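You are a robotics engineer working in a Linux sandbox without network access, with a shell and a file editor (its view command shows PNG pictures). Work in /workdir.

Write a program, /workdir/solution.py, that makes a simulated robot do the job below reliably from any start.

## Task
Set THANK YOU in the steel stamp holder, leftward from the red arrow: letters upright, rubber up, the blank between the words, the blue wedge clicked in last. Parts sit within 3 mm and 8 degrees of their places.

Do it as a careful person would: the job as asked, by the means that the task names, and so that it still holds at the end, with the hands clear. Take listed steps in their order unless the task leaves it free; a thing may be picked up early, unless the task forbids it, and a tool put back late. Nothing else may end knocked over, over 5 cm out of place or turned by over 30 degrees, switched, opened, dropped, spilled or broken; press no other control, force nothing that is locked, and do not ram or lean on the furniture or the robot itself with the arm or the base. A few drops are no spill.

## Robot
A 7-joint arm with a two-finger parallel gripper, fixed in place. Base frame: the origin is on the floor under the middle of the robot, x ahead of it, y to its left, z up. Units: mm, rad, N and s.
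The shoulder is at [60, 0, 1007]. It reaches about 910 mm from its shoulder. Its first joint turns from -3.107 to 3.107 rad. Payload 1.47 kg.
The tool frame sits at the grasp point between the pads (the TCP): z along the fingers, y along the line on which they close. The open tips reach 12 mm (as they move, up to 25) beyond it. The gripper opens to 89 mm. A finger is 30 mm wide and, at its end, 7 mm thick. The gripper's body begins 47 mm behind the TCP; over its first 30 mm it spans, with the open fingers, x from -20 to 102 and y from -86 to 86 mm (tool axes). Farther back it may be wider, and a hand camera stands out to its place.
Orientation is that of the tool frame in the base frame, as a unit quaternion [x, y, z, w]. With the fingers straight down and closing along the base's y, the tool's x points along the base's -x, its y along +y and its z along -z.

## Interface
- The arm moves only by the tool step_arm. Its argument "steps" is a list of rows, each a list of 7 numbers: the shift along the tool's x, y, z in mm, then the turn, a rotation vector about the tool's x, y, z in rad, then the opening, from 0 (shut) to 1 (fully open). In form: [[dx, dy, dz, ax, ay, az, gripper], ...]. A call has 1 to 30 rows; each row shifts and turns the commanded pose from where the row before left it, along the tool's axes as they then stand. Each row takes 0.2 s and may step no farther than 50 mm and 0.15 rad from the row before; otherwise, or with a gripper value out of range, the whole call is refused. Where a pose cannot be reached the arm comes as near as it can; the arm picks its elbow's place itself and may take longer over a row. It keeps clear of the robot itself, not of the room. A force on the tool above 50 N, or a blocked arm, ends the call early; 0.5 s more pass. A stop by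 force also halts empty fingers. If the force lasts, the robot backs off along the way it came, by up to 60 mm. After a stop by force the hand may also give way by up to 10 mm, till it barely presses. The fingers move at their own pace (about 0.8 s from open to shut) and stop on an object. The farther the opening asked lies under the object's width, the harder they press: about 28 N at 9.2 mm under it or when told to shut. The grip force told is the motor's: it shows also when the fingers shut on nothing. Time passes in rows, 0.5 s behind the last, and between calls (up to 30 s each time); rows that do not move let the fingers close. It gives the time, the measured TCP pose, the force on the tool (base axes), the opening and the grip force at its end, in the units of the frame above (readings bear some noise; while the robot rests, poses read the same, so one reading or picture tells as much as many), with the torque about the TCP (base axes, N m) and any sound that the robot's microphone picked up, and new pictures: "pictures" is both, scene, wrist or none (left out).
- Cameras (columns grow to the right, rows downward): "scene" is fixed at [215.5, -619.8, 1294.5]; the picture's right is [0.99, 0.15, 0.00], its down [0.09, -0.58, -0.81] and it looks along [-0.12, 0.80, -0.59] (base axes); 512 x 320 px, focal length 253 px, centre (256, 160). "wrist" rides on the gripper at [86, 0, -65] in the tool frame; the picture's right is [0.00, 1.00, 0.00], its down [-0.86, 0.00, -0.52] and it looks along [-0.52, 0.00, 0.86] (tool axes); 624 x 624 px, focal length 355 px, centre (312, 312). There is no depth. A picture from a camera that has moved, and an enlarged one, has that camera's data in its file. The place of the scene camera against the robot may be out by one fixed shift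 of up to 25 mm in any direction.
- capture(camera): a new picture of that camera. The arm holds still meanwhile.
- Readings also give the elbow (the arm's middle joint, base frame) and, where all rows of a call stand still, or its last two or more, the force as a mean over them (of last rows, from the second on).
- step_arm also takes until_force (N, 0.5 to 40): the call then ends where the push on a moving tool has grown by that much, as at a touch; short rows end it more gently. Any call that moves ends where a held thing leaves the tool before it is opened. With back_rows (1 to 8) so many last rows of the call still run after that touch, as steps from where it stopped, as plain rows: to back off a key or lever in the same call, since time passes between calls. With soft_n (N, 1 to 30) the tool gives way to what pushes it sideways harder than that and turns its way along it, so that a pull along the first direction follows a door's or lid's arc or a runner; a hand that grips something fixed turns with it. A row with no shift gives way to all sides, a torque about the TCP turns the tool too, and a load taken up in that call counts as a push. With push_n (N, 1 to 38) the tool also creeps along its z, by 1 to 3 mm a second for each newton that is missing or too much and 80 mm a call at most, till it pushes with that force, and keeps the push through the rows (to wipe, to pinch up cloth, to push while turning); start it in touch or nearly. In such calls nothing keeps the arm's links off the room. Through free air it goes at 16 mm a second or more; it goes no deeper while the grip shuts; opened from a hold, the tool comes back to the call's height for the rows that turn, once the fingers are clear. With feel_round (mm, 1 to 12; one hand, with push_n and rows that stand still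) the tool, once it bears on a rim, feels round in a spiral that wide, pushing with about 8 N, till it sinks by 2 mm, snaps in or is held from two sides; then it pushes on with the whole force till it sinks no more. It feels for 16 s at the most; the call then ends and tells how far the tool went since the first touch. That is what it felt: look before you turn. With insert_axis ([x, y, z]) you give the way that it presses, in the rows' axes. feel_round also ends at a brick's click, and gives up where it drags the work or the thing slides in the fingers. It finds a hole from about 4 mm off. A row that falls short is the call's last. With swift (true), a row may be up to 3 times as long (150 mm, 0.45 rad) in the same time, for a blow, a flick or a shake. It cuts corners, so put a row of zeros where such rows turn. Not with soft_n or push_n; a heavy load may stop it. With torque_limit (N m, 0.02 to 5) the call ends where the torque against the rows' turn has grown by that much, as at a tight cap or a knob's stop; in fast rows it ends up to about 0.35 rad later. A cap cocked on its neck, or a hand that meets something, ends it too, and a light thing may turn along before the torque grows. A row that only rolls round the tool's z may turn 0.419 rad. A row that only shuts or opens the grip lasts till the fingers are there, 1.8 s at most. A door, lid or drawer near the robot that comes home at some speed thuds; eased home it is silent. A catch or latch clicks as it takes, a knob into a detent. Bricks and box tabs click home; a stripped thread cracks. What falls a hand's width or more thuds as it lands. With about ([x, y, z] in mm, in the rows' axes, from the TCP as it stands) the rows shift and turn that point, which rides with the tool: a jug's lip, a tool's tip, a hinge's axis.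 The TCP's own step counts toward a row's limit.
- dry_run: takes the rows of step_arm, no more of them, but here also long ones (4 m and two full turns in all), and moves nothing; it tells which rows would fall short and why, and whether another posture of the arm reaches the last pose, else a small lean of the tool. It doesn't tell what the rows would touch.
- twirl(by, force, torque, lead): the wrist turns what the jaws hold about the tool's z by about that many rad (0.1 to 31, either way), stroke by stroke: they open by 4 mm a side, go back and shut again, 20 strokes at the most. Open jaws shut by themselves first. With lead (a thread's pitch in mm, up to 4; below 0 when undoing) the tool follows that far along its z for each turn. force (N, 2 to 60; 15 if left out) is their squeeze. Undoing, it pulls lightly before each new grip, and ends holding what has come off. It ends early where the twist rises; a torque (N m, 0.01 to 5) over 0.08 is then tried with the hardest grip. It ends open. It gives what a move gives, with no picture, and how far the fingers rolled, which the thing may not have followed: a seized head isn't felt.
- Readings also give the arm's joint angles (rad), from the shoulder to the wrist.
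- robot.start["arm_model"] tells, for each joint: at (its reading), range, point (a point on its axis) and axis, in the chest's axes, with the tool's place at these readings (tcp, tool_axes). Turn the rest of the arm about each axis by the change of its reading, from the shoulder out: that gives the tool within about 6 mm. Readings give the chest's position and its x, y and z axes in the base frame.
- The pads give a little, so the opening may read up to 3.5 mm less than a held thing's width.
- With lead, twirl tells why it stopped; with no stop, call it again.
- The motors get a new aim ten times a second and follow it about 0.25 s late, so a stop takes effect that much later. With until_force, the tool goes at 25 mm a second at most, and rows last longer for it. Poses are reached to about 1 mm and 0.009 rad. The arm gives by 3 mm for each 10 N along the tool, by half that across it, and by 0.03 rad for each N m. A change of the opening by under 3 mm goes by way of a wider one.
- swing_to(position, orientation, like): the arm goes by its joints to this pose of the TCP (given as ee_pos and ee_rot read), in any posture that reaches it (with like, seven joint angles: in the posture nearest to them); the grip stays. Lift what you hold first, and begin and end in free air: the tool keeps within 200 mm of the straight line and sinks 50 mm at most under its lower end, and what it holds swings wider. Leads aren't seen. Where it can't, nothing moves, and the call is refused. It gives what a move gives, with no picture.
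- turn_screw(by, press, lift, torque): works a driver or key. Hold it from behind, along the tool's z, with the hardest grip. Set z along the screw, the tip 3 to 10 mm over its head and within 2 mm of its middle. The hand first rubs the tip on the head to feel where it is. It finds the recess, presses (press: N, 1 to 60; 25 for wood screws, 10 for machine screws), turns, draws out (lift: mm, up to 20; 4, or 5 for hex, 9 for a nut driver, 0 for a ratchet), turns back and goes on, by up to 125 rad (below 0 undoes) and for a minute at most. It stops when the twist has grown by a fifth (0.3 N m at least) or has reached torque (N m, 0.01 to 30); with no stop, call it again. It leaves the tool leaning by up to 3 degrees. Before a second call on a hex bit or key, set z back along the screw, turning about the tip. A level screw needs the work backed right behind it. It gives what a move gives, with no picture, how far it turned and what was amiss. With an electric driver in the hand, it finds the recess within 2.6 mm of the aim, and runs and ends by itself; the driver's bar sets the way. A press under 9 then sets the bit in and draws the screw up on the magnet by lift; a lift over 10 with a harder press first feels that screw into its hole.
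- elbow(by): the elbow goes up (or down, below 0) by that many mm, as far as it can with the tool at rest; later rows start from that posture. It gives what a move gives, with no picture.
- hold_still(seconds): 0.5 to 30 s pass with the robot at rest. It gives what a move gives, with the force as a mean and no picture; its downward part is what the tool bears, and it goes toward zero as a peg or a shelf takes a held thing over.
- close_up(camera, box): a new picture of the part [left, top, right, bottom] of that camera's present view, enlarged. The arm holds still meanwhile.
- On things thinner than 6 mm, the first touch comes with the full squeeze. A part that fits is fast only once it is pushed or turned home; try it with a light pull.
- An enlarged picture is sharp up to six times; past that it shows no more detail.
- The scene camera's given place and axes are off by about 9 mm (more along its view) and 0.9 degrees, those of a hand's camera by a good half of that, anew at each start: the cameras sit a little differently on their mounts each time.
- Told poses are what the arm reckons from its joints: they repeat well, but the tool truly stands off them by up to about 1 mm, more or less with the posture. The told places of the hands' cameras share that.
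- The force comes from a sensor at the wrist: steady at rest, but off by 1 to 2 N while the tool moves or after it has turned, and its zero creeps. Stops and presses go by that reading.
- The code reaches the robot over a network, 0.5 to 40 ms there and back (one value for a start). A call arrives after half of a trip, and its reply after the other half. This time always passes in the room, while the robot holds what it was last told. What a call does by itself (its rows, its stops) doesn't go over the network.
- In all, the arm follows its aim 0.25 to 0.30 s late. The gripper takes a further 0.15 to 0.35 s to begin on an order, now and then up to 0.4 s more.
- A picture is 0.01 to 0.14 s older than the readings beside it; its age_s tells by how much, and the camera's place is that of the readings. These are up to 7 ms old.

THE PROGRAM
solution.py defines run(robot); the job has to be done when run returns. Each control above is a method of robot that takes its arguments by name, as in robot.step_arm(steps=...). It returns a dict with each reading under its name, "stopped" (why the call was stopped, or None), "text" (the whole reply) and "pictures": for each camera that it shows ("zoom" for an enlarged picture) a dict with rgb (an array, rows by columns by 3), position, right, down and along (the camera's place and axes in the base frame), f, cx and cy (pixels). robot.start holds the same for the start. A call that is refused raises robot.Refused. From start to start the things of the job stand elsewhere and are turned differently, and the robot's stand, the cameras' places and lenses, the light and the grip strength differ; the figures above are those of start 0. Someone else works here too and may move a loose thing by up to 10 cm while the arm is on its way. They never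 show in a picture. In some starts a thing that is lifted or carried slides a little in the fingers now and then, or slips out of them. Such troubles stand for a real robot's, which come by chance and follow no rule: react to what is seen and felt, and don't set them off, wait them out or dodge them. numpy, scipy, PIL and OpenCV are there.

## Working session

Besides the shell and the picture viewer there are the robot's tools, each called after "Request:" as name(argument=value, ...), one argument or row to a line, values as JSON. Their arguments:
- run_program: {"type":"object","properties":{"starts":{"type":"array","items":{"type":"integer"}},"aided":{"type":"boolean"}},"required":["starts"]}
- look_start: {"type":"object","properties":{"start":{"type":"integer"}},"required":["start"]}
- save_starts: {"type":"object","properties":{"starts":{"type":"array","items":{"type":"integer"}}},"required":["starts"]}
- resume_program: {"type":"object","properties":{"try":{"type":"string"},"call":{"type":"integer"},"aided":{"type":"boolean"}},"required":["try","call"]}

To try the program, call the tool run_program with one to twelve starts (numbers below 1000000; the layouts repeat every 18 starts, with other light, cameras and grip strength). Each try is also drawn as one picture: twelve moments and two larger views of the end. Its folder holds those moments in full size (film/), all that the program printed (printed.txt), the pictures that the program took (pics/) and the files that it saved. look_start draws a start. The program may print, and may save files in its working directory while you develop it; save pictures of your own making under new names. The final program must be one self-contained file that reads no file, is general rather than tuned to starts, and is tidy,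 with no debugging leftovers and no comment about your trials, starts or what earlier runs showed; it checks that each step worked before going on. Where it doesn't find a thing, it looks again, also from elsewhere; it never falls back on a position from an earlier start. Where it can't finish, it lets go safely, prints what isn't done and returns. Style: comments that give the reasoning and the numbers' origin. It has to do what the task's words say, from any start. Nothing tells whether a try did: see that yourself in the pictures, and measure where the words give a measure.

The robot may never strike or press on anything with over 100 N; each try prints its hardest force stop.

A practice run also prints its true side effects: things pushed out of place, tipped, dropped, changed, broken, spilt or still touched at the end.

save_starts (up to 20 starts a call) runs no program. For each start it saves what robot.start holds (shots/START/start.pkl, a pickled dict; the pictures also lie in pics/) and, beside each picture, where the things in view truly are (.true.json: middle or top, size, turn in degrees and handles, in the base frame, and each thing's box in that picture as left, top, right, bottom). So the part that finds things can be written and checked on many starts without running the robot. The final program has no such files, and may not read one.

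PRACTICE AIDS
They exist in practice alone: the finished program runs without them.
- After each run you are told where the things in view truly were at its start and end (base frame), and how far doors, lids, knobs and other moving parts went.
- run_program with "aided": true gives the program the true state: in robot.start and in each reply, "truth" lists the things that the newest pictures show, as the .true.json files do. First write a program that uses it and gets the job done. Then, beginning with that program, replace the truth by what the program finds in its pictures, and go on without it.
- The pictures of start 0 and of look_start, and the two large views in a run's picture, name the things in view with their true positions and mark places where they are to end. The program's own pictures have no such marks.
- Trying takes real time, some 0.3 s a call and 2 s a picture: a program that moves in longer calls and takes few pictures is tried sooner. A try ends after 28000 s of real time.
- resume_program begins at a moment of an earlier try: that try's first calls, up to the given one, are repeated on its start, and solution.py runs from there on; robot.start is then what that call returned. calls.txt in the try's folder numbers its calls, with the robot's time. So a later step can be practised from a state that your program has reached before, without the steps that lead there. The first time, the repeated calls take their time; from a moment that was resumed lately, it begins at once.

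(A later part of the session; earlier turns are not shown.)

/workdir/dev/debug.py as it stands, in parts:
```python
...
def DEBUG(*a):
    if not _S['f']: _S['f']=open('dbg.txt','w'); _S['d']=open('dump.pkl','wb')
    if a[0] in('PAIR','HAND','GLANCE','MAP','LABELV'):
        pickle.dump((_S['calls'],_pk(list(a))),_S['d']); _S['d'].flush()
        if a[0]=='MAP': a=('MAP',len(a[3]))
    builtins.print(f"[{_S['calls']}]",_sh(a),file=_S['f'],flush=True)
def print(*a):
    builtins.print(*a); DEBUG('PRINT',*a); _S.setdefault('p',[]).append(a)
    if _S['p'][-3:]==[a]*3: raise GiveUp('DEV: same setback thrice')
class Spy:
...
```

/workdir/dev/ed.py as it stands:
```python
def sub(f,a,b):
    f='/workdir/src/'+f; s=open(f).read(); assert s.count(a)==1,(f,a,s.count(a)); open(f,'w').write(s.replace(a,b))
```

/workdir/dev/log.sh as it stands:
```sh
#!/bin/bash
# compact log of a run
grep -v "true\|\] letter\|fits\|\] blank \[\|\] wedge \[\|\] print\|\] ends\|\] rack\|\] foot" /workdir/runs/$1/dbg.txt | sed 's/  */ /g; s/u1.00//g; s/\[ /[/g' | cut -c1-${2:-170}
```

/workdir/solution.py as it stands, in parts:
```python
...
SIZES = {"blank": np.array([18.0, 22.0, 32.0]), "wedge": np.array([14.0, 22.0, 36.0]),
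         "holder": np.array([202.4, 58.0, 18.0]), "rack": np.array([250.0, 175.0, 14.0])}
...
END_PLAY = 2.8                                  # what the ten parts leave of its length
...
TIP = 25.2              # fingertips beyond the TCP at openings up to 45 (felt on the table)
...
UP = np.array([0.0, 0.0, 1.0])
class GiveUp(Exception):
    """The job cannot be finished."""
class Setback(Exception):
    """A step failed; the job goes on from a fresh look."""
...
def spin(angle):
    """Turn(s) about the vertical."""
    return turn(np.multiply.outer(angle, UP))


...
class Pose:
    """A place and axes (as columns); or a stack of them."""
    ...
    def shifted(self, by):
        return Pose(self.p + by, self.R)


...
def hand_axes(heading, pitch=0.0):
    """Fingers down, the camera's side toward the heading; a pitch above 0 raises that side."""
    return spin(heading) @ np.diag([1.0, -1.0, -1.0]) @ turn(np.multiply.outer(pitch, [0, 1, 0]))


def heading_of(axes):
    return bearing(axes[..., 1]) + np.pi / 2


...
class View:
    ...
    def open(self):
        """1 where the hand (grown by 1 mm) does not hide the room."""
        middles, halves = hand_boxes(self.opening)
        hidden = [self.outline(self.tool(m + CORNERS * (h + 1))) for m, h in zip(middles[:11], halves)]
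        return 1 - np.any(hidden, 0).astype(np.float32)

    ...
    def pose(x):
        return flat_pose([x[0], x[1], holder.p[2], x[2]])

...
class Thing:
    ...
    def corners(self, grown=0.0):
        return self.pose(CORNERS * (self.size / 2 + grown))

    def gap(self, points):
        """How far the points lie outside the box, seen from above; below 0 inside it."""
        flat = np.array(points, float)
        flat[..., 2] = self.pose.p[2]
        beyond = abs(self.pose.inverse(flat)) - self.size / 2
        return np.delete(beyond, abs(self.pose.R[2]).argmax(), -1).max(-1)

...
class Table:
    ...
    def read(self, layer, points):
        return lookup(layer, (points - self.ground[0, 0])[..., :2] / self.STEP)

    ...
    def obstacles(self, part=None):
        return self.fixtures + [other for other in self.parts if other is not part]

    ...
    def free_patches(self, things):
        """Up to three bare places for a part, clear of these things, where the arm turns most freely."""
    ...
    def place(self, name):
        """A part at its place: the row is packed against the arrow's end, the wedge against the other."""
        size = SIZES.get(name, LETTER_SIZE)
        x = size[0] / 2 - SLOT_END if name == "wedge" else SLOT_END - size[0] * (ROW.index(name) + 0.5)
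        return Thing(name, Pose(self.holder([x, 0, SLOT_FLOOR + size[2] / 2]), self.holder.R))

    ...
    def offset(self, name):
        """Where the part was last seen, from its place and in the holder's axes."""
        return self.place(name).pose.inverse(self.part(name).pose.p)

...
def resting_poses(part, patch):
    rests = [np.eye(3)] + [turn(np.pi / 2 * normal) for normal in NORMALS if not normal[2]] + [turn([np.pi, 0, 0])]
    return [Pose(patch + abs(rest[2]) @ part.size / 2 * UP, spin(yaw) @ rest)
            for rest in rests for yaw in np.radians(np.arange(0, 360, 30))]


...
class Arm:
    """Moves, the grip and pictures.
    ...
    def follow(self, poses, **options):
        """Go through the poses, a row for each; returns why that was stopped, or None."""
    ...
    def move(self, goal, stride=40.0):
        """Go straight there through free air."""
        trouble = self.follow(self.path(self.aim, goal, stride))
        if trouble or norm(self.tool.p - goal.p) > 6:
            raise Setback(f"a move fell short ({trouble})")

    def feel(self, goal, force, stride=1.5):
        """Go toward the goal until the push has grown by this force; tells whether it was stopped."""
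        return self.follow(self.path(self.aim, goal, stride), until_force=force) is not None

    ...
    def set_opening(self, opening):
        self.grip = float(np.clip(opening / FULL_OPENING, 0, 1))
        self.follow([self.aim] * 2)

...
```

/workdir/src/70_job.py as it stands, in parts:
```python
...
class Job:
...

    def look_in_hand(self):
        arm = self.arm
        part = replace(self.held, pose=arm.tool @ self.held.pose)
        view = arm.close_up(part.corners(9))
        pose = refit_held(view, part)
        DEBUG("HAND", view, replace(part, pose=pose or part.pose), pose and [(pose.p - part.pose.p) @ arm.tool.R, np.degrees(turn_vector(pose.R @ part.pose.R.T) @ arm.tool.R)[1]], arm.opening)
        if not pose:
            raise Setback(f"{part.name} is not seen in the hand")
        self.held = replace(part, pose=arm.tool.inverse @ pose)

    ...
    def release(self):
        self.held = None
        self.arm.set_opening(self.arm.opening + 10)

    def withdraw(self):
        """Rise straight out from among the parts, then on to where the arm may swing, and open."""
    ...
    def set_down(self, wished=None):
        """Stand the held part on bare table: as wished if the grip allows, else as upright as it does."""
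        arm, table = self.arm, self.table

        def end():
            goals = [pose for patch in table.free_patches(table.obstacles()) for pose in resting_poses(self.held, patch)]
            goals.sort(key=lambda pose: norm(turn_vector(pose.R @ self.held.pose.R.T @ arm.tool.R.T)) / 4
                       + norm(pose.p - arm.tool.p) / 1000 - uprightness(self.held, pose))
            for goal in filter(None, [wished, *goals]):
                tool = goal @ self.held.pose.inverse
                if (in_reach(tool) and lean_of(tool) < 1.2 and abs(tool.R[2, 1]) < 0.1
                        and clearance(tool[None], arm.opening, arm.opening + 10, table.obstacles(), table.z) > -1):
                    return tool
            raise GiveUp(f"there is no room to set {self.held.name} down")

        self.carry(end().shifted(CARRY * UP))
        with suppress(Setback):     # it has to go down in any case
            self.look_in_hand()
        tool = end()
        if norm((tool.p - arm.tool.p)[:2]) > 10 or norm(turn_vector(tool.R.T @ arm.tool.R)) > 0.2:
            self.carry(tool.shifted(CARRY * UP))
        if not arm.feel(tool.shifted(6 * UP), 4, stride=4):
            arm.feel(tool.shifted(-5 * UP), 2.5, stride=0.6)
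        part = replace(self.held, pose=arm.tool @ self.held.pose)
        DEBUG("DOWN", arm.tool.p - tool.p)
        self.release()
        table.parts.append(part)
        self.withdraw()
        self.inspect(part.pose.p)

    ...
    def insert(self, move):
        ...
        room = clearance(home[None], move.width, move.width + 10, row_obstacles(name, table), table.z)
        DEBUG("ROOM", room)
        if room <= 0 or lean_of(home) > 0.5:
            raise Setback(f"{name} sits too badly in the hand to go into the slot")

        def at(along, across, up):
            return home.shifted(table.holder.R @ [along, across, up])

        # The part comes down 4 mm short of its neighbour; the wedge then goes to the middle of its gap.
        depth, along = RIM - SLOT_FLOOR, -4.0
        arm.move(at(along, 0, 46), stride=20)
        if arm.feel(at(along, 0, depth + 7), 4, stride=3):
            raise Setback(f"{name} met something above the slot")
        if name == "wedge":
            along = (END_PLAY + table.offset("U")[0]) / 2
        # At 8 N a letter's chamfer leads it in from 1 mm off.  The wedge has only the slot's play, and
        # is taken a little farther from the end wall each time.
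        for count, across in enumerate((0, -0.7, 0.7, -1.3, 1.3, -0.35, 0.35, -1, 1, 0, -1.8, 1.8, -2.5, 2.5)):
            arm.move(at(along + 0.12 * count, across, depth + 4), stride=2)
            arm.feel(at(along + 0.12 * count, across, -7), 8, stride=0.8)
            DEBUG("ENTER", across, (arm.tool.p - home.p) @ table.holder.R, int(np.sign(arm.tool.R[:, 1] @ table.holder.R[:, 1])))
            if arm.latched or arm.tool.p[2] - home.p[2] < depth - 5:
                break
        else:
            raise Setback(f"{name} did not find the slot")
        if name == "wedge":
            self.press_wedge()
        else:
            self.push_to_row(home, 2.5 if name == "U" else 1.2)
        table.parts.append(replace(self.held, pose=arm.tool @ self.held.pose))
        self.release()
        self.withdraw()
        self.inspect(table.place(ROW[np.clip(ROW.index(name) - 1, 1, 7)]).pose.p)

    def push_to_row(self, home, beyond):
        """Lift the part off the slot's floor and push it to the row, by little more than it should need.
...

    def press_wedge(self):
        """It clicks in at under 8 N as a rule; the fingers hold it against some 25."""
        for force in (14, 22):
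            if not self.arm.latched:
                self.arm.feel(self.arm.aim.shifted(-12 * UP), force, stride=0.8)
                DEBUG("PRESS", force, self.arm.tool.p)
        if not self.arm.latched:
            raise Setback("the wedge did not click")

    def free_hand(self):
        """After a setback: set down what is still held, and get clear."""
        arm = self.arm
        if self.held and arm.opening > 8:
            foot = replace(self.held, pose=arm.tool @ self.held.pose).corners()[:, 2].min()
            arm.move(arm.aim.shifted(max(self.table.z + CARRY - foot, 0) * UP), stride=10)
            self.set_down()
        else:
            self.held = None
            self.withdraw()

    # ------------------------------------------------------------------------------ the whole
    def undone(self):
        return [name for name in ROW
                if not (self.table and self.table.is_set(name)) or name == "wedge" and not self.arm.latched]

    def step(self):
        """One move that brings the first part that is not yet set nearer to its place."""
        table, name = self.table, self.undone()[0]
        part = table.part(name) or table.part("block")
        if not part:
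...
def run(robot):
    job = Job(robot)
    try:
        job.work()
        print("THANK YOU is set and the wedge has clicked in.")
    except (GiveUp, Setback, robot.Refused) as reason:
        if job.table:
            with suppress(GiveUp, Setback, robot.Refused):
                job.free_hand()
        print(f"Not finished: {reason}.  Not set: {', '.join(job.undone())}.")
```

```bash
cd /workdir && for r in 020_start0 021_start19 021_start20 021_start22 021_start23 021_start25; do echo == $r; bash dev/log.sh $r 200 | grep "MOVE\|ENTER\|SLIDE\|PRINT\|PRESS\|TEXT\|DOWN" | sed 's/MOVE \([A-Za-z]*\) \(.\)[a-z]* \([0-9]*\)\.00 [0-9.]* \([-0-9]*\).*/\n\1 \2 w\3 p\4/; s/^\[[0-9]*\] //; s/ENTER/E/; s/SLIDE/S/; s/PRINT \(.\{40\}\).*/\1/; s/TEXT step_arm //' | tr '\n' ' ' | sed 's/\(\.[0-9]\)[0-9]/\1/g; s/False/F/g; s/True/T/g'; echo; done
```

```text
== 020_start0
 wedge F w14 p-28 DOWN [-1.0 -0.4 1.0]  wedge F w14 p-35 DOWN [0.4 0.4 -0.1]  wedge T w22 p0 heard: snap E 0 [0.1 -0.3 0.5] 1 heard: pop  wedge T w22 p0 E 0 [0.8 0.1 11.2] 1 E -0.7 [1.3 -0.5 11.8] 1 E 0.7 [1.2 1.1 11.8] 1 E -1.3 [1.8 -1.7 11.8] 1 E 1.3 [1.3 1.2 11.9] 1 E -0.3 [1.9 -0.2 11.7] 1 heard: snap E 0.3 [0.6 -0. -0.0] 1 heard: pop  wedge T w22 p0 heard: snap E 0 [0.6 -0.2 0.1] 1 THANK YOU is set and the wedge has click 
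== 021_start19
 T T w22 p0 Looking again: a move fell short (stoppe  block F w22 p-0 Looking again: a move fell short (stoppe  block F w18 p-35 DOWN [0.1 -0.2 0.9]  T T w22 p0 E 0 [-4.4 0.6 0.9] 1 S [-0.4 0.1 1.8] F  H T w22 p0 E 0 [-3.4 0.2 -0.0] 1 S [0.3 -0.1 1.6] F  A T w22 p0 E 0 [-4.6 0.1 1.5] 1 S [-0.1 -0.3 3.0] T  N T w22 p0 E 0 [-4.7 0.0 -0.5 ] -1 S [-0.3 0.0 1.1 ] T  K T w22 p0 E 0 [-3.4 0.2 0.0] 1 S [-0.4 0.0 1.0] T  blank T w22 p0 E 0 [-4.1 0.1 1.3] 1 S [-1.4 0.3 2.7] T S [-1.2 0.2 2.8] F  Y T w22 p0 E 0 [-3.5 0.3 0.7] 1 S [0.1 0.0 1.9] F  O T w22 p0 E 0 [-3.9 0.5 -0.1] 1 S [0.4 0.4 1.0] F  U T w22 p0 E 0 [-3.9 0.0 -0.1] 1 S [0.1 -0.0 1.1] T  wedge T w22 p0 E 0 [0.0 0.4 12.3] 1 E -0.7 [1.7 -0.6 12.4] 1 heard: snap E 0.7 [0.2 0.3 0.7] 1 THANK YOU is set and the wedge has click 
== 021_start20
 T T w22 p0 E 0 [-3.9 0.5 -0.4] -1 S [-0.8 0.2 1.0] T S [-0.6 0.1 1.0] F  H T w22 p0 E 0 [-4.2 -0.1 -1.3] -1 S [-1.3 -0.3 -0.5] T S [-1.1 -0.4 -0.5] F  A T w22 p0 E 0 [-3.7 0.3 0.3] -1 S [-0.4 0.1 1.1] F  N T w22 p0 E 0 [-4.2 0.0 -0.8] -1 S [-0.4 -0.1 1.1] T  K T w22 p0 E 0 [-3.9 0.0 0.2] -1 S [-0.0 0.2 1.5] F  blank T w22 p0 E 0 [-3.6 -0.3 0.7] 1 S [-0.6 -0.2 1.7] T  Y T w22 p0 E 0 [-4.0 -0.0 0.2] 1 S [-0.8 0.0 1.4] T S [-0.6 -0.0 1.5] F  O T w22 p0 E 0 [-4.0 -0.1 0.1] 1 S [-0.0 0.2 1.2] F  U T w22 p0 E 0 [-3.5 0. 0.2] 1 S [-0.4 -0.1 2.1] T  wedge T w22 p0 heard: snap E 0 [-0.2 -0.5 0.5] 1 heard: pop  wedge T w22 p0 heard: snap heard: pop E 0 [1.2 0.4 10.9] 1 heard: snap E -0.7 [1.5 -0.5 -0.9] 1 THANK YOU is set and the wedge has click 
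== 021_start22
 T F w22 p-28 DOWN [0.3 0.3 -0.1 ]  T T w22 p0 PRINT Looking again: T is not where it was.  T T w22 p0 E 0 [-4.2 0.1 -0.4 ] 1 S [-0.0 0.0 0.6 ] T  H T w22 p0 E 0 [-4.3 0.3 -0.4] -1 S [-0.7 0.0 0.6] T  A T w22 p0 E 0 [-3.9 0.3 0.3] -1 S [-0.6 0.5 1.2] F  N T w22 p0 E 0 [-4.0 0.1 -0.2] -1 S [-0.6 0.0 1.1] T  K T w22 p0 E 0 [-3.7 0.2 -0.3] -1 S [-0.8 0.3 1.2] T S [-0.5 0.3 1.3] F  blank F w18 p14 DOWN [0.0 0.6 -0.0]  blank T w22 p0 E 0 [-3.6 0.3 -0.0] -1 S [-0.4 0.0 1.0] T  Y T w22 p0 E 0 [-3.9 -0.3 -0.2] 1 S [-0.1 -0.3 1.3] F  O T w22 p0 E 0 [-4.0 -0.1 0.0] -1 S [-0.8 0. 1.6] T S [-0.6 0. 1.6] F  U T w22 p0 E 0 [-4.2 0.2 -0.1] -1 S [-0.7 0.4 0.8] T  wedge T w22 p0 E 0 [1.0 0.5 11.6] -1 E -0.7 [0.4 -0.9 11.6] -1 E 0.7 [1.1 0.9 11.7] -1 E -1.3 [1.2 -1.2 11.7] -1 E 1.3 [1.4 0.8 11.6] -1 E -0.3 [0.8 -0.4 0.0] -1 heard: snap PRESS 14 [460.9 380.8 808.6] THANK YOU is set and the wedge has click 
== 021_start23
 T T w22 p0 E 0 [-3.7 -0.2 -0.4] -1 S [-0.8 -0.2 0.9] T S [-0.6 -0.2 0.9] F  H T w22 p0 E 0 [-4.0 -0.0 -0.0] -1 S [-0.1 0.0 1.3] T  A T w22 p0 E 0 [-3.9 -0.2 0.3] -1 S [-0.1 -0. 1.7] T  N T w22 p0 E 0 [-4.1 0.0 -0.8] -1 S [-0.3 -0.0 0.9] F  K T w22 p0 E 0 [-4.0 -0.0 -0.4] -1 S [-1.4 0.0 0.6] T S [-0.7 -0.1 1.1] F  blank T w22 p0 E 0 [-3.4 0.6 -0.4] 1 S [0.6 0.5 0.4] F  Y T w22 p0 E 0 [-3.9 0.9 -0.2] 1 S [-0.0 0.3 0.8] T  O T w22 p0 E 0 [-3.7 0.7 0.0] 1 S [0.2 0.0 1.3] F  U T w22 p0 Looking again: U is not seen in the hand DOWN [0.4 -0.8 0.0]  U T w22 p0 Looking again: U is not seen in the hand DOWN [0.7 0.5 -0.3]  U F w18 p0 DOWN [0.2 -0.4 -0.2 ]  U T w22 p0 E 0 [-2.9 0.5 -0. ] 1 S [-0.1 0.3 1.1 ] T  wedge T w22 p0 heard: snap E 0 [0.1 0.5 -0.2] 1 THANK YOU is set and the wedge has click 
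== 021_start25
 T T w22 p0 E 0 [-3.7 0.7 -0.6] 1 S [0.8 0.2 0.2] F  block F w22 p-28 DOWN [0.6 -0.1 0.8]  H T w22 p0 E 0 [-4.3 0.0 -0.2] -1 S [-0.4 -0.1 0.8] F  A T w22 p0 E 0 [-4.4 0.3 0.6] -1 S [-0.3 0.2 1.2] T  N T w22 p0 E 0 [-4.9 0.0 -0.1] -1 S [0.0 -0.3 1.2] T  K T w22 p0 E 0 [-4.4 0.0 0.1] -1 S [-0.0 -0.1 1.1] T  blank T w22 p0 E 0 [-3.4 0.1 0.2] 1 S [0.3 -0.1 1.9] F  Y T w22 p0 E 0 [-4.2 -0.0 -0.4] 1 S [0.8 -0.2 1.4] F  O T w22 p0 E 0 [-3.2 -0.1 -0.3] 1 S [0.7 -0.1 1.2] F  U T w22 p0 E 0 [-5.2 0.3 -1.2] 1 S [0.5 0.4 0.4] T  wedge T w22 p0 E 0 [1.5 0.6 12.8] 1 E -0.7 [1.0 -0.3 12.7] 1 heard: snap E 0.7 [1.3 -0.0 1.2] 1 THANK YOU is set and the wedge has click 
```

```bash
cd /workdir && for r in 020_start0 021_start20; do grep -v "true letter\|true blank\|true steel\|letter \[\|foot\|fits\|ROW\|wedge \[\|blank \[\|print" runs/$r/dbg.txt | grep -B4 -A5 "heard: pop" | sed 's/\.00//g' | cut -c1-110; done; grep -v "true letter\|true blank\|true steel" runs/021_start22/dbg.txt | grep -A26 "^\[421\]" | sed 's/\.00//g' | cut -c1-100 | head -24
```

```text
[121]    true blue wedge 292 477 801 135 0
[122] TEXT step_arm heard: snap
[122]    true blue wedge 291 478 784 135 0
[122] ENTER 0 [ 0.18 -0.31  0.51] 1
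[123] TEXT step_arm heard: pop
[123]    true blue wedge 292 478 784 135 0
[129] PAIR   [317.45 452.79 760.09] O[317.5 452.8 783.1]y-44u1 Y[330.1 440.  783.1]y-45u1 U[304.6 465.4 783.1]
[133] PAIR   [381.61 389.28 760.09] A[381.7 389.5 783.1]y-45u1 H[394.4 376.8 783.1]y135u1 N[368.8 402.1 783.1]
[137] PAIR   [291.96 478.01 760.09] O[317.3 452.7 783.1]y-44u1 U[304.5 465.4 783.1]y-44u1 Y[330.  439.9 783.1]
[137] MOVE wedge True 22 34 0 [-11.    0.   24.2] [291.36 478.41 784.09]
--
[163]    true blue wedge 292 477 800 135 1
[164] TEXT step_arm heard: snap
[164]    true blue wedge 291 478 784 135 0
[164] ENTER 0.35 [ 0.67 -0.   -0.07] 1
[165] TEXT step_arm heard: pop
[165]    true blue wedge 292 478 784 135 0
[171] PAIR   [317.6  452.72 760.09] O[317.5 452.6 783.1]y136u1 Y[330.1 439.8 783.1]y-45u1 U[304.6 465.3 783.1]
[175] PAIR   [381.6  389.14 760.09] A[381.9 389.5 783.1]y-45u1 N[368.9 402.1 783.1]y-45u1 H[394.6 376.8 783.1]
[179] PAIR   [292.25 477.83 760.09] O[317.1 452.7 783.1]y136u1 U[304.2 465.4 783.1]y-45u1 Y[329.8 439.9 783.1]
[179] MOVE wedge True 22 34 0 [-11.    0.   24.2] [291.09 478.36 784.09]
[352]    true blue wedge 364 407 799 134 1
[353] TEXT step_arm heard: snap
[353]    true blue wedge 363 408 784 134 1
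[353] ENTER 0 [-0.27 -0.55  0.55] 1
[354] TEXT step_arm heard: pop
[354]    true blue wedge 364 407 784 134 0
[360] PAIR   [389.27 381.57 759.71] O[389.  381.3 782.7]y134u1 U[376.5 394.3 782.7]y-45u1 K[427.2 343.1 782.7]
[364] PAIR   [452.66 317.36 759.71] N[440.2 330.4 782.7]y-45u1 A[453.1 317.8 782.7]y-45u1 H[465.7 305.  782.7]
[368] PAIR   [365.2  406.17 759.71] O[389.4 381.4 782.7]y-46u1 U[376.9 394.3 782.7]y-45u1 Y[402.2 368.6 782.7]
[368] MOVE wedge True 22 34 0 [-11.    0.   24.2] [363.67 407.19 783.71]
[371] GLANCE  wedge[365.1 405.6 783.7]y135u1 [-0.27 -0.2   0.  ] [0.   0.   0.18] 1 33.70
[373] TEXT step_arm heard: snap
[373]    true blue wedge 363 408 784 135 0
[374] TEXT step_arm heard: pop
[374]    true blue wedge 365 406 799 135 0
[375]    true blue wedge 365 406 846 135 0
[377]    true blue wedge 422 308 850 134 0
[378] LABEL [-0.07  0.13  0.  ] -45.15
[379]    true blue wedge 421 308 850 134 0
[421]    true blue wedge 471 371 801 -45 0
[422]    true blue wedge 471 372 796 -45 0
[422] ENTER 0 [ 1.02  0.52 11.63] -1
[423]    true blue wedge 470 371 800 -45 0
[424]    true blue wedge 469 371 796 -45 0
[424] ENTER -0.70 [ 0.46 -0.9  11.63] -1
[425]    true blue wedge 471 372 800 -45 0
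[426]    true blue wedge 471 372 796 -45 0
[426] ENTER 0.70 [ 1.16  0.94 11.73] -1
[427]    true blue wedge 470 370 800 -45 1
[428]    true blue wedge 470 371 796 -45 1
[428] ENTER -1.30 [ 1.24 -1.25 11.73] -1
[429]    true blue wedge 471 372 800 -45 1
[430]    true blue wedge 471 372 796 -45 1
[430] ENTER 1.30 [ 1.44  0.8  11.63] -1
[431]    true blue wedge 470 371 801 -45 0
[432]    true blue wedge 470 371 784 -45 0
[432] ENTER -0.35 [ 0.81 -0.4   0.03] -1
[433] TEXT step_arm heard: snap
[433]    true blue wedge 469 373 784 -45 0
[433] PRESS 14 [460.9 380.8 808.6]
[440] letter [494.63 345.61 759.93] O 0.99 U 0.66 Y 0.63
[440] letter [484.63 355.61 759.93] U 0.98 O 0.68 L 0.64
[440] letter [532.63 307.61 759.93] K 0.98 L 0.80 F 0.73
```

```bash
cd /workdir && cat > dev/pop.py <<'EOF'

def show(tag,arm):
    r=arm.reply; R=spin(np.radians(-45))
    w=[(t['centre'],t['yaw'],t['tilt']) for t in r.get('truth',[]) if 'wedge' in t['name']]
    builtins.print(tag,((arm.tool.p-P0)@R).round(2),(np.array(r['wrist_force'])@R).round(1),r['ft_torque'],r['grip_width'],r['grip_force'],w,re.findall('heard.*',r['text']),r['stopped'])
def run(robot):
    global P0
    arm=Arm(Spy(robot)); arm.grip=0; P0=arm.tool.p
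    show('start',arm)
    arm.feel(arm.aim.shifted(-23*UP),8,stride=.8); show('enter',arm)
    arm.follow([arm.aim]*3); show('still',arm)
    for w in (16,19.1,22.2,32):
        arm.set_opening(w); show(f'open {w}',arm)
    arm.move(arm.aim.shifted(40*UP),stride=12); show('up',arm)
    arm.set_opening(0); show('shut',arm)
    arm.feel(arm.aim.shifted(-25*UP),8,stride=.8); show('press',arm)
    arm.follow([arm.aim]*3); show('still',arm)
    arm.move(arm.aim.shifted(20*UP),stride=12); show('up',arm)
EOF
cat src/*.py dev/debug.py dev/pop.py > solution.py
```

```text
(no output)
```

Request:
resume_program(
  try="021_start20",
  call=352,
  aided=true,
)

```text
start 20: the program ran to its end; ended at 596 s after 13 calls; force stops 0; side effects: none; picture: runs/022_start20/film.png
truly, at the start (base frame, mm): letter t block middle [757.0, 35.0, 777.0], turned 81.0 degrees; letter h block middle [367.0, 192.0, 777.0], turned 141.0 degrees; letter a block middle [518.0, 37.0, 777.0], turned -126.0 degrees; letter n block middle [461.0, 211.0, 777.0], turned -91.0 degrees; letter k block middle [536.0, 1.0, 777.0], turned -49.0 degrees; blank stamp block middle [553.0, 154.0, 784.0], turned -45.0 degrees; letter y block middle [588.0, -43.0, 777.0], turned 151.0 degrees; letter o block middle [315.0, 266.0, 777.0], turned 42.0 degrees; letter u block middle [684.0, -62.0, 777.0], turned -109.0 degrees; blue wedge middle [655.0, 52.0, 786.0], turned -45.0 degrees; steel stamp holder middle [417.0, 346.0, 769.0], turned -45.0 degrees; letter f block middle [475.0, 144.0, 785.0], turned -45.0 degrees; letter l block middle [597.0, 198.0, 785.0], turned -45.0 degrees; letter e block middle [587.0, 120.0, 785.0], turned -45.0 degrees; inner tile bottom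 flap middle [597.0, 467.0, 763.0], turned to 12.1 degrees (shut 180.0, open 0.0); letter stamp rack middle [587.0, 120.0, 767.0], turned -45.0 degrees
truly, at the end (base frame, mm): letter t block middle [478.0, 293.0, 783.0], turned -45.0 degrees; letter h block middle [465.0, 306.0, 783.0], turned -45.0 degrees; letter a block middle [452.0, 319.0, 783.0], turned -45.0 degrees; letter n block middle [439.0, 331.0, 783.0], turned -45.0 degrees; blue wedge middle [363.0, 408.0, 784.0], turned 135.0 degrees; steel stamp holder middle [417.0, 346.0, 769.0], turned -45.0 degrees; inner tile bottom flap middle [597.0, 467.0, 763.0], turned to 12.1 degrees (shut 180.0, open 0.0); bread tile middle [622.0, 492.0, 762.0], turned -46.0 degrees; bread tile middle [565.0, 609.0, 762.0], turned -51.0 degrees; letter f block middle [475.0, 144.0, 785.0], turned -45.0 degrees; grey craft mat middle [672.0, 460.0, 761.0], turned -45.0 degrees; letter l block middle [597.0, 198.0, 785.0], turned -45.0 degrees; glue bottle middle [729.0, 425.0, 781.0], turned -172.0 degrees; letter e block middle [587.0, 120.0, 785.0], turned -45.0 degrees; letter stamp rack middle [587.0, 120.0, 767.0], turned -45.0 degrees; clear glue cap middle [691.0, 611.0, 781.0], turned -45.0 degrees
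truly, parts that move: inner tile bottom flap turns from 180 (shut) to 0 (open) degrees: 12.1 at the start, 12.1 to 12.1 on the way, 12.1 at the end; inner tile left flap turns from 180 (shut) to 0 (open) degrees: 16.1 at the start, 16.1 to 16.1 on the way, 16.1 at the end; outer tile bottom flap turns from 180 (shut) to 0 (open) degrees: 10.1 at the start, 10.1 to 10.1 on the way, 10.1 at the end; outer tile right flap turns from 180 (shut) to 0 (open) degrees: 14.1 at the start, 14.1 to 14.1 on the way, 14.1 at the end
start [0. 0. 0.] [-0.1  0.1 -0.2] [-0.03, 0.01, -0.01] 21.9 21.8 [([364.0, 407.0, 799.0], 134.0, 1)] [] None
enter [ -1.13  -0.28 -14.9 ] [-0.7 -0.1  0.9] [0.0, -0.05, 0.02] 21.9 22.0 [([363.0, 408.0, 784.0], 134.0, 1)] ['heard: snap'] stopped in row 24: the force on the tool changed by as much as was asked; the commanded pose now lies on the row's line, as far along as the tool got
still [ -1.06  -0.35 -14.9 ] [-2.   1.4 -0.5] [0.03, 0.01, -0.05] 21.9 22.2 [([363.0, 408.0, 784.0], 135.0, 1)] [] None
open 16 [  0.42  -0.14 -14.9 ] [ 0.1 -0.4 -0.4] [0.01, 0.0, 0.0] 21.9 13.7 [([364.0, 407.0, 784.0], 135.0, 1)] ['heard: pop'] None
open 19.1 [  0.35  -0.07 -15.  ] [-0.1 -0.1 -0.3] [0.01, -0.01, 0.0] 21.9 6.8 [([364.0, 407.0, 784.0], 135.0, 1)] [] None
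open 22.2 [  0.35  -0.07 -14.9 ] [ 0.  -0.1 -0.2] [0.03, -0.01, 0.01] 21.9 0.0 [([364.0, 407.0, 784.0], 135.0, 0)] [] None
open 32 [  0.35  -0.07 -14.9 ] [ 0.  -0.1 -0.4] [0.02, -0.01, 0.0] 32.0 0.1 [([364.0, 407.0, 784.0], 135.0, 0)] [] None
up [ 0.21 -0.21 25.4 ] [-0.2 -0.1 -0.6] [-0.02, -0.03, -0.01] 32.0 0.2 [([364.0, 407.0, 784.0], 135.0, 0)] [] None
shut [ 0.21 -0.21 25.4 ] [ 0.   0.  -0.3] [-0.02, -0.01, 0.0] 0.0 17.3 [([364.0, 407.0, 784.0], 135.0, 0)] [] None
press [-1.27 -0.14  2.9 ] [-1.1 -4.4  8.3] [-0.13, 0.01, -0.04] 0.0 16.2 [([363.0, 408.0, 784.0], 135.0, 0)] [] None
still [-1.27 -0.    3.  ] [-1.2 -4.   8.3] [-0.13, -0.01, -0.03] 0.0 16.1 [([363.0, 408.0, 784.0], 135.0, 0)] [] None
up [ 0.07 -0.49 19.3 ] [-0.2 -0.4  0.2] [0.04, -0.06, 0.0] 0.0 17.4 [([363.0, 408.0, 784.0], 135.0, 0)] [] None
```

```bash
cd /workdir && grep -v "true letter\|true blank\|true steel" runs/022_start20/dbg.txt | sed 's/\.00//g'; tail -13 runs/022_start20/calls.txt
```

```text
[1] TEXT step_arm heard: snap
[1]    true blue wedge 363 408 784 134 1
[2]    true blue wedge 363 408 784 135 1
[3] TEXT step_arm heard: pop
[3]    true blue wedge 364 407 784 135 1
[5]    true blue wedge 364 407 784 135 0
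[9] TEXT step_arm heard: snap
[9]    true blue wedge 363 408 784 135 0
353 570.8 s capture
354 576.2 s step_arm
355 577.4 s step_arm
356 578.8 s step_arm
357 580.3 s step_arm
358 581.8 s step_arm
359 583.1 s step_arm
360 584.7 s step_arm
361 586.3 s step_arm
362 592.8 s step_arm
363 593.8 s step_arm
364 595.0 s step_arm
365 595.9 s step_arm
```

```bash
cd /workdir && python3 - <<'EOF'
exec(open('dev/ed.py').read())
s=open('src/70_job.py').read()
a=s.index('    def press_wedge(self):'); b=s.index('    def free_hand(self):')
s=s[:a]+'''    def press_wedge(self):
        """Press on the wedge with the shut fingertips, as letting go of it can spring its catch.

        It takes under 8 N as a rule.  The hand stands 9 mm outward, which keeps it off the U.
        """
        arm = self.arm
        top = self.table.place("wedge").pose([-9, 0, SIZES["wedge"][2] / 2])
        ready = Pose(top + (TIP + 11) * UP, hand_axes(heading_of(arm.aim.R)))
        arm.move(arm.aim.shifted((ready.p[2] + 3 - arm.aim.p[2]) * UP), stride=12)
        arm.set_opening(0)
        arm.move(ready)
        for force in (10, 18, 28):
            arm.feel(ready.shifted(-24 * UP), force, stride=0.85)
            DEBUG("PRESS", force, arm.tool.p - ready.p, arm.reply["wrist_force"])
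            arm.move(ready, stride=3)
            if arm.latched:
                return
        raise Setback("the wedge did not click")

'''+s[b:]
open('src/70_job.py','w').write(s)
sub('70_job.py','''        if name == "wedge":
            self.press_wedge()
        else:
            self.push_to_row(home, 2.5 if name == "U" else 1.2)
        table.parts.append(replace(self.held, pose=arm.tool @ self.held.pose))
        self.release()
''','''        if name != "wedge":
            self.push_to_row(home, 2.5 if name == "U" else 1.2)
        table.parts.append(replace(self.held, pose=arm.tool @ self.held.pose))
        self.release()
        if name == "wedge":
            self.press_wedge()
''')
sub('70_job.py','''        # The part comes down 4 mm short of its neighbour; the wedge then goes to the middle of its gap.
''','''        # The part comes down 4 mm short of its neighbour; the wedge then goes to just off the end wall.
''')
sub('70_job.py','''            along = (END_PLAY + table.offset("U")[0]) / 2
        # At 8 N a letter's chamfer leads it in from 1 mm off.  The wedge has only the slot's play, and
        # is taken a little farther from the end wall each time.
        for count, across in enumerate((0, -0.7, 0.7, -1.3, 1.3, -0.35, 0.35, -1, 1, 0, -1.8, 1.8, -2.5, 2.5)):
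            arm.move(at(along + 0.12 * count, across, depth + 4), stride=2)
            arm.feel(at(along + 0.12 * count, across, -7), 8, stride=0.8)
''','''            along = 0.7
        # At 8 N a letter's edges lead it in from 1 mm off; the wedge has only the slot's 0.8 of play.
        for across in (0, -0.5, 0.5, -1, 1, -0.25, 0.25, -0.75, 0.75, -1.5, 1.5, 0, -2.2, 2.2):
            arm.move(at(along, across, depth + 4), stride=2)
            arm.feel(at(along, across, -7), 8, stride=0.8)
''')
sub('70_job.py','''            goals = [pose for patch in table.free_patches(table.obstacles()) for pose in resting_poses(self.held, patch)]
''','''            patches = table.free_patches(table.obstacles())
            if not patches:
                raise GiveUp(f"there is no room to set {self.held.name} down")
            goals = [pose for patch in patches for pose in resting_poses(self.held, patch)]
''')
sub('70_job.py','''                    return tool
            raise GiveUp(f"there is no room to set {self.held.name} down")
''','''                    return tool
            return arm.tool.shifted(patches[0] - min(self.carried().corners(), key=UP.dot))
''')
sub('70_job.py','''            arm.feel(tool.shifted(-5 * UP), 2.5, stride=0.6)
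        part = replace(self.held, pose=arm.tool @ self.held.pose)
''','''            arm.feel(tool.shifted(-20 * UP), 2.5, stride=0.6)
        part = self.carried()
''')
sub('70_job.py','''        table.parts.append(replace(self.held, pose=arm.tool @ self.held.pose))
''','''        table.parts.append(self.carried())
''')
sub('70_job.py','''            foot = replace(self.held, pose=arm.tool @ self.held.pose).corners()[:, 2].min()
''','''            foot = self.carried().corners()[:, 2].min()
''')
sub('70_job.py','''    def look_in_hand(self):
        arm = self.arm
        part = replace(self.held, pose=arm.tool @ self.held.pose)
''','''    def carried(self):
        """The held part, with its pose in the room."""
        return replace(self.held, pose=self.arm.tool @ self.held.pose)

    def look_in_hand(self):
        arm, part = self.arm, self.carried()
''')
sub('70_job.py','''    # ------------------------------------------------------------------------------ the whole
''','''    def let_go(self):
        """On giving up: what cannot be set down properly is lowered until it rests on something."""
        failures = (GiveUp, Setback, self.arm.robot.Refused)
        with suppress(*failures):
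            self.free_hand()
        with suppress(*failures):
            if self.held:
                self.arm.feel(self.arm.aim.shifted((self.table.z - self.arm.aim.p[2]) * UP), 3)
                self.release()
                self.withdraw()

    # ------------------------------------------------------------------------------ the whole
''')
sub('70_job.py','''            with suppress(GiveUp, Setback, robot.Refused):
                job.free_hand()
''','''            job.let_go()
''')
EOF
cat src/*.py dev/debug.py > solution.py; python3 -c "import solution"; cat > dev/sum.sh <<'EOF'
#!/bin/bash
# setbacks, wedge entries and odd moves of runs
for r in "$@"; do r=$(basename $r); echo -n "== $r "; bash /workdir/dev/log.sh $r 200 | grep "MOVE\|ENTER\|PRINT\|PRESS\|TEXT" | grep -v "ENTER 0 \[-[2-5]" | sed 's/MOVE \([A-Za-z]*\) \(.\)[a-z]* \([0-9]*\)\.00 [0-9.]* \([-0-9]*\).*/|\1 \2\3p\4/; s/ T22p0//; s/^\[[0-9]*\] //; s/ENTER/E/; s/PRINT \(.\{0,44\}\).*/\1/; s/TEXT step_arm //' | tr '\n' ' ' | sed 's/\(\.[0-9]\)[0-9]/\1/g; s/heard: //g; s/Looking again/!!/g'; echo; done
EOF
```

```text
(no output)
```

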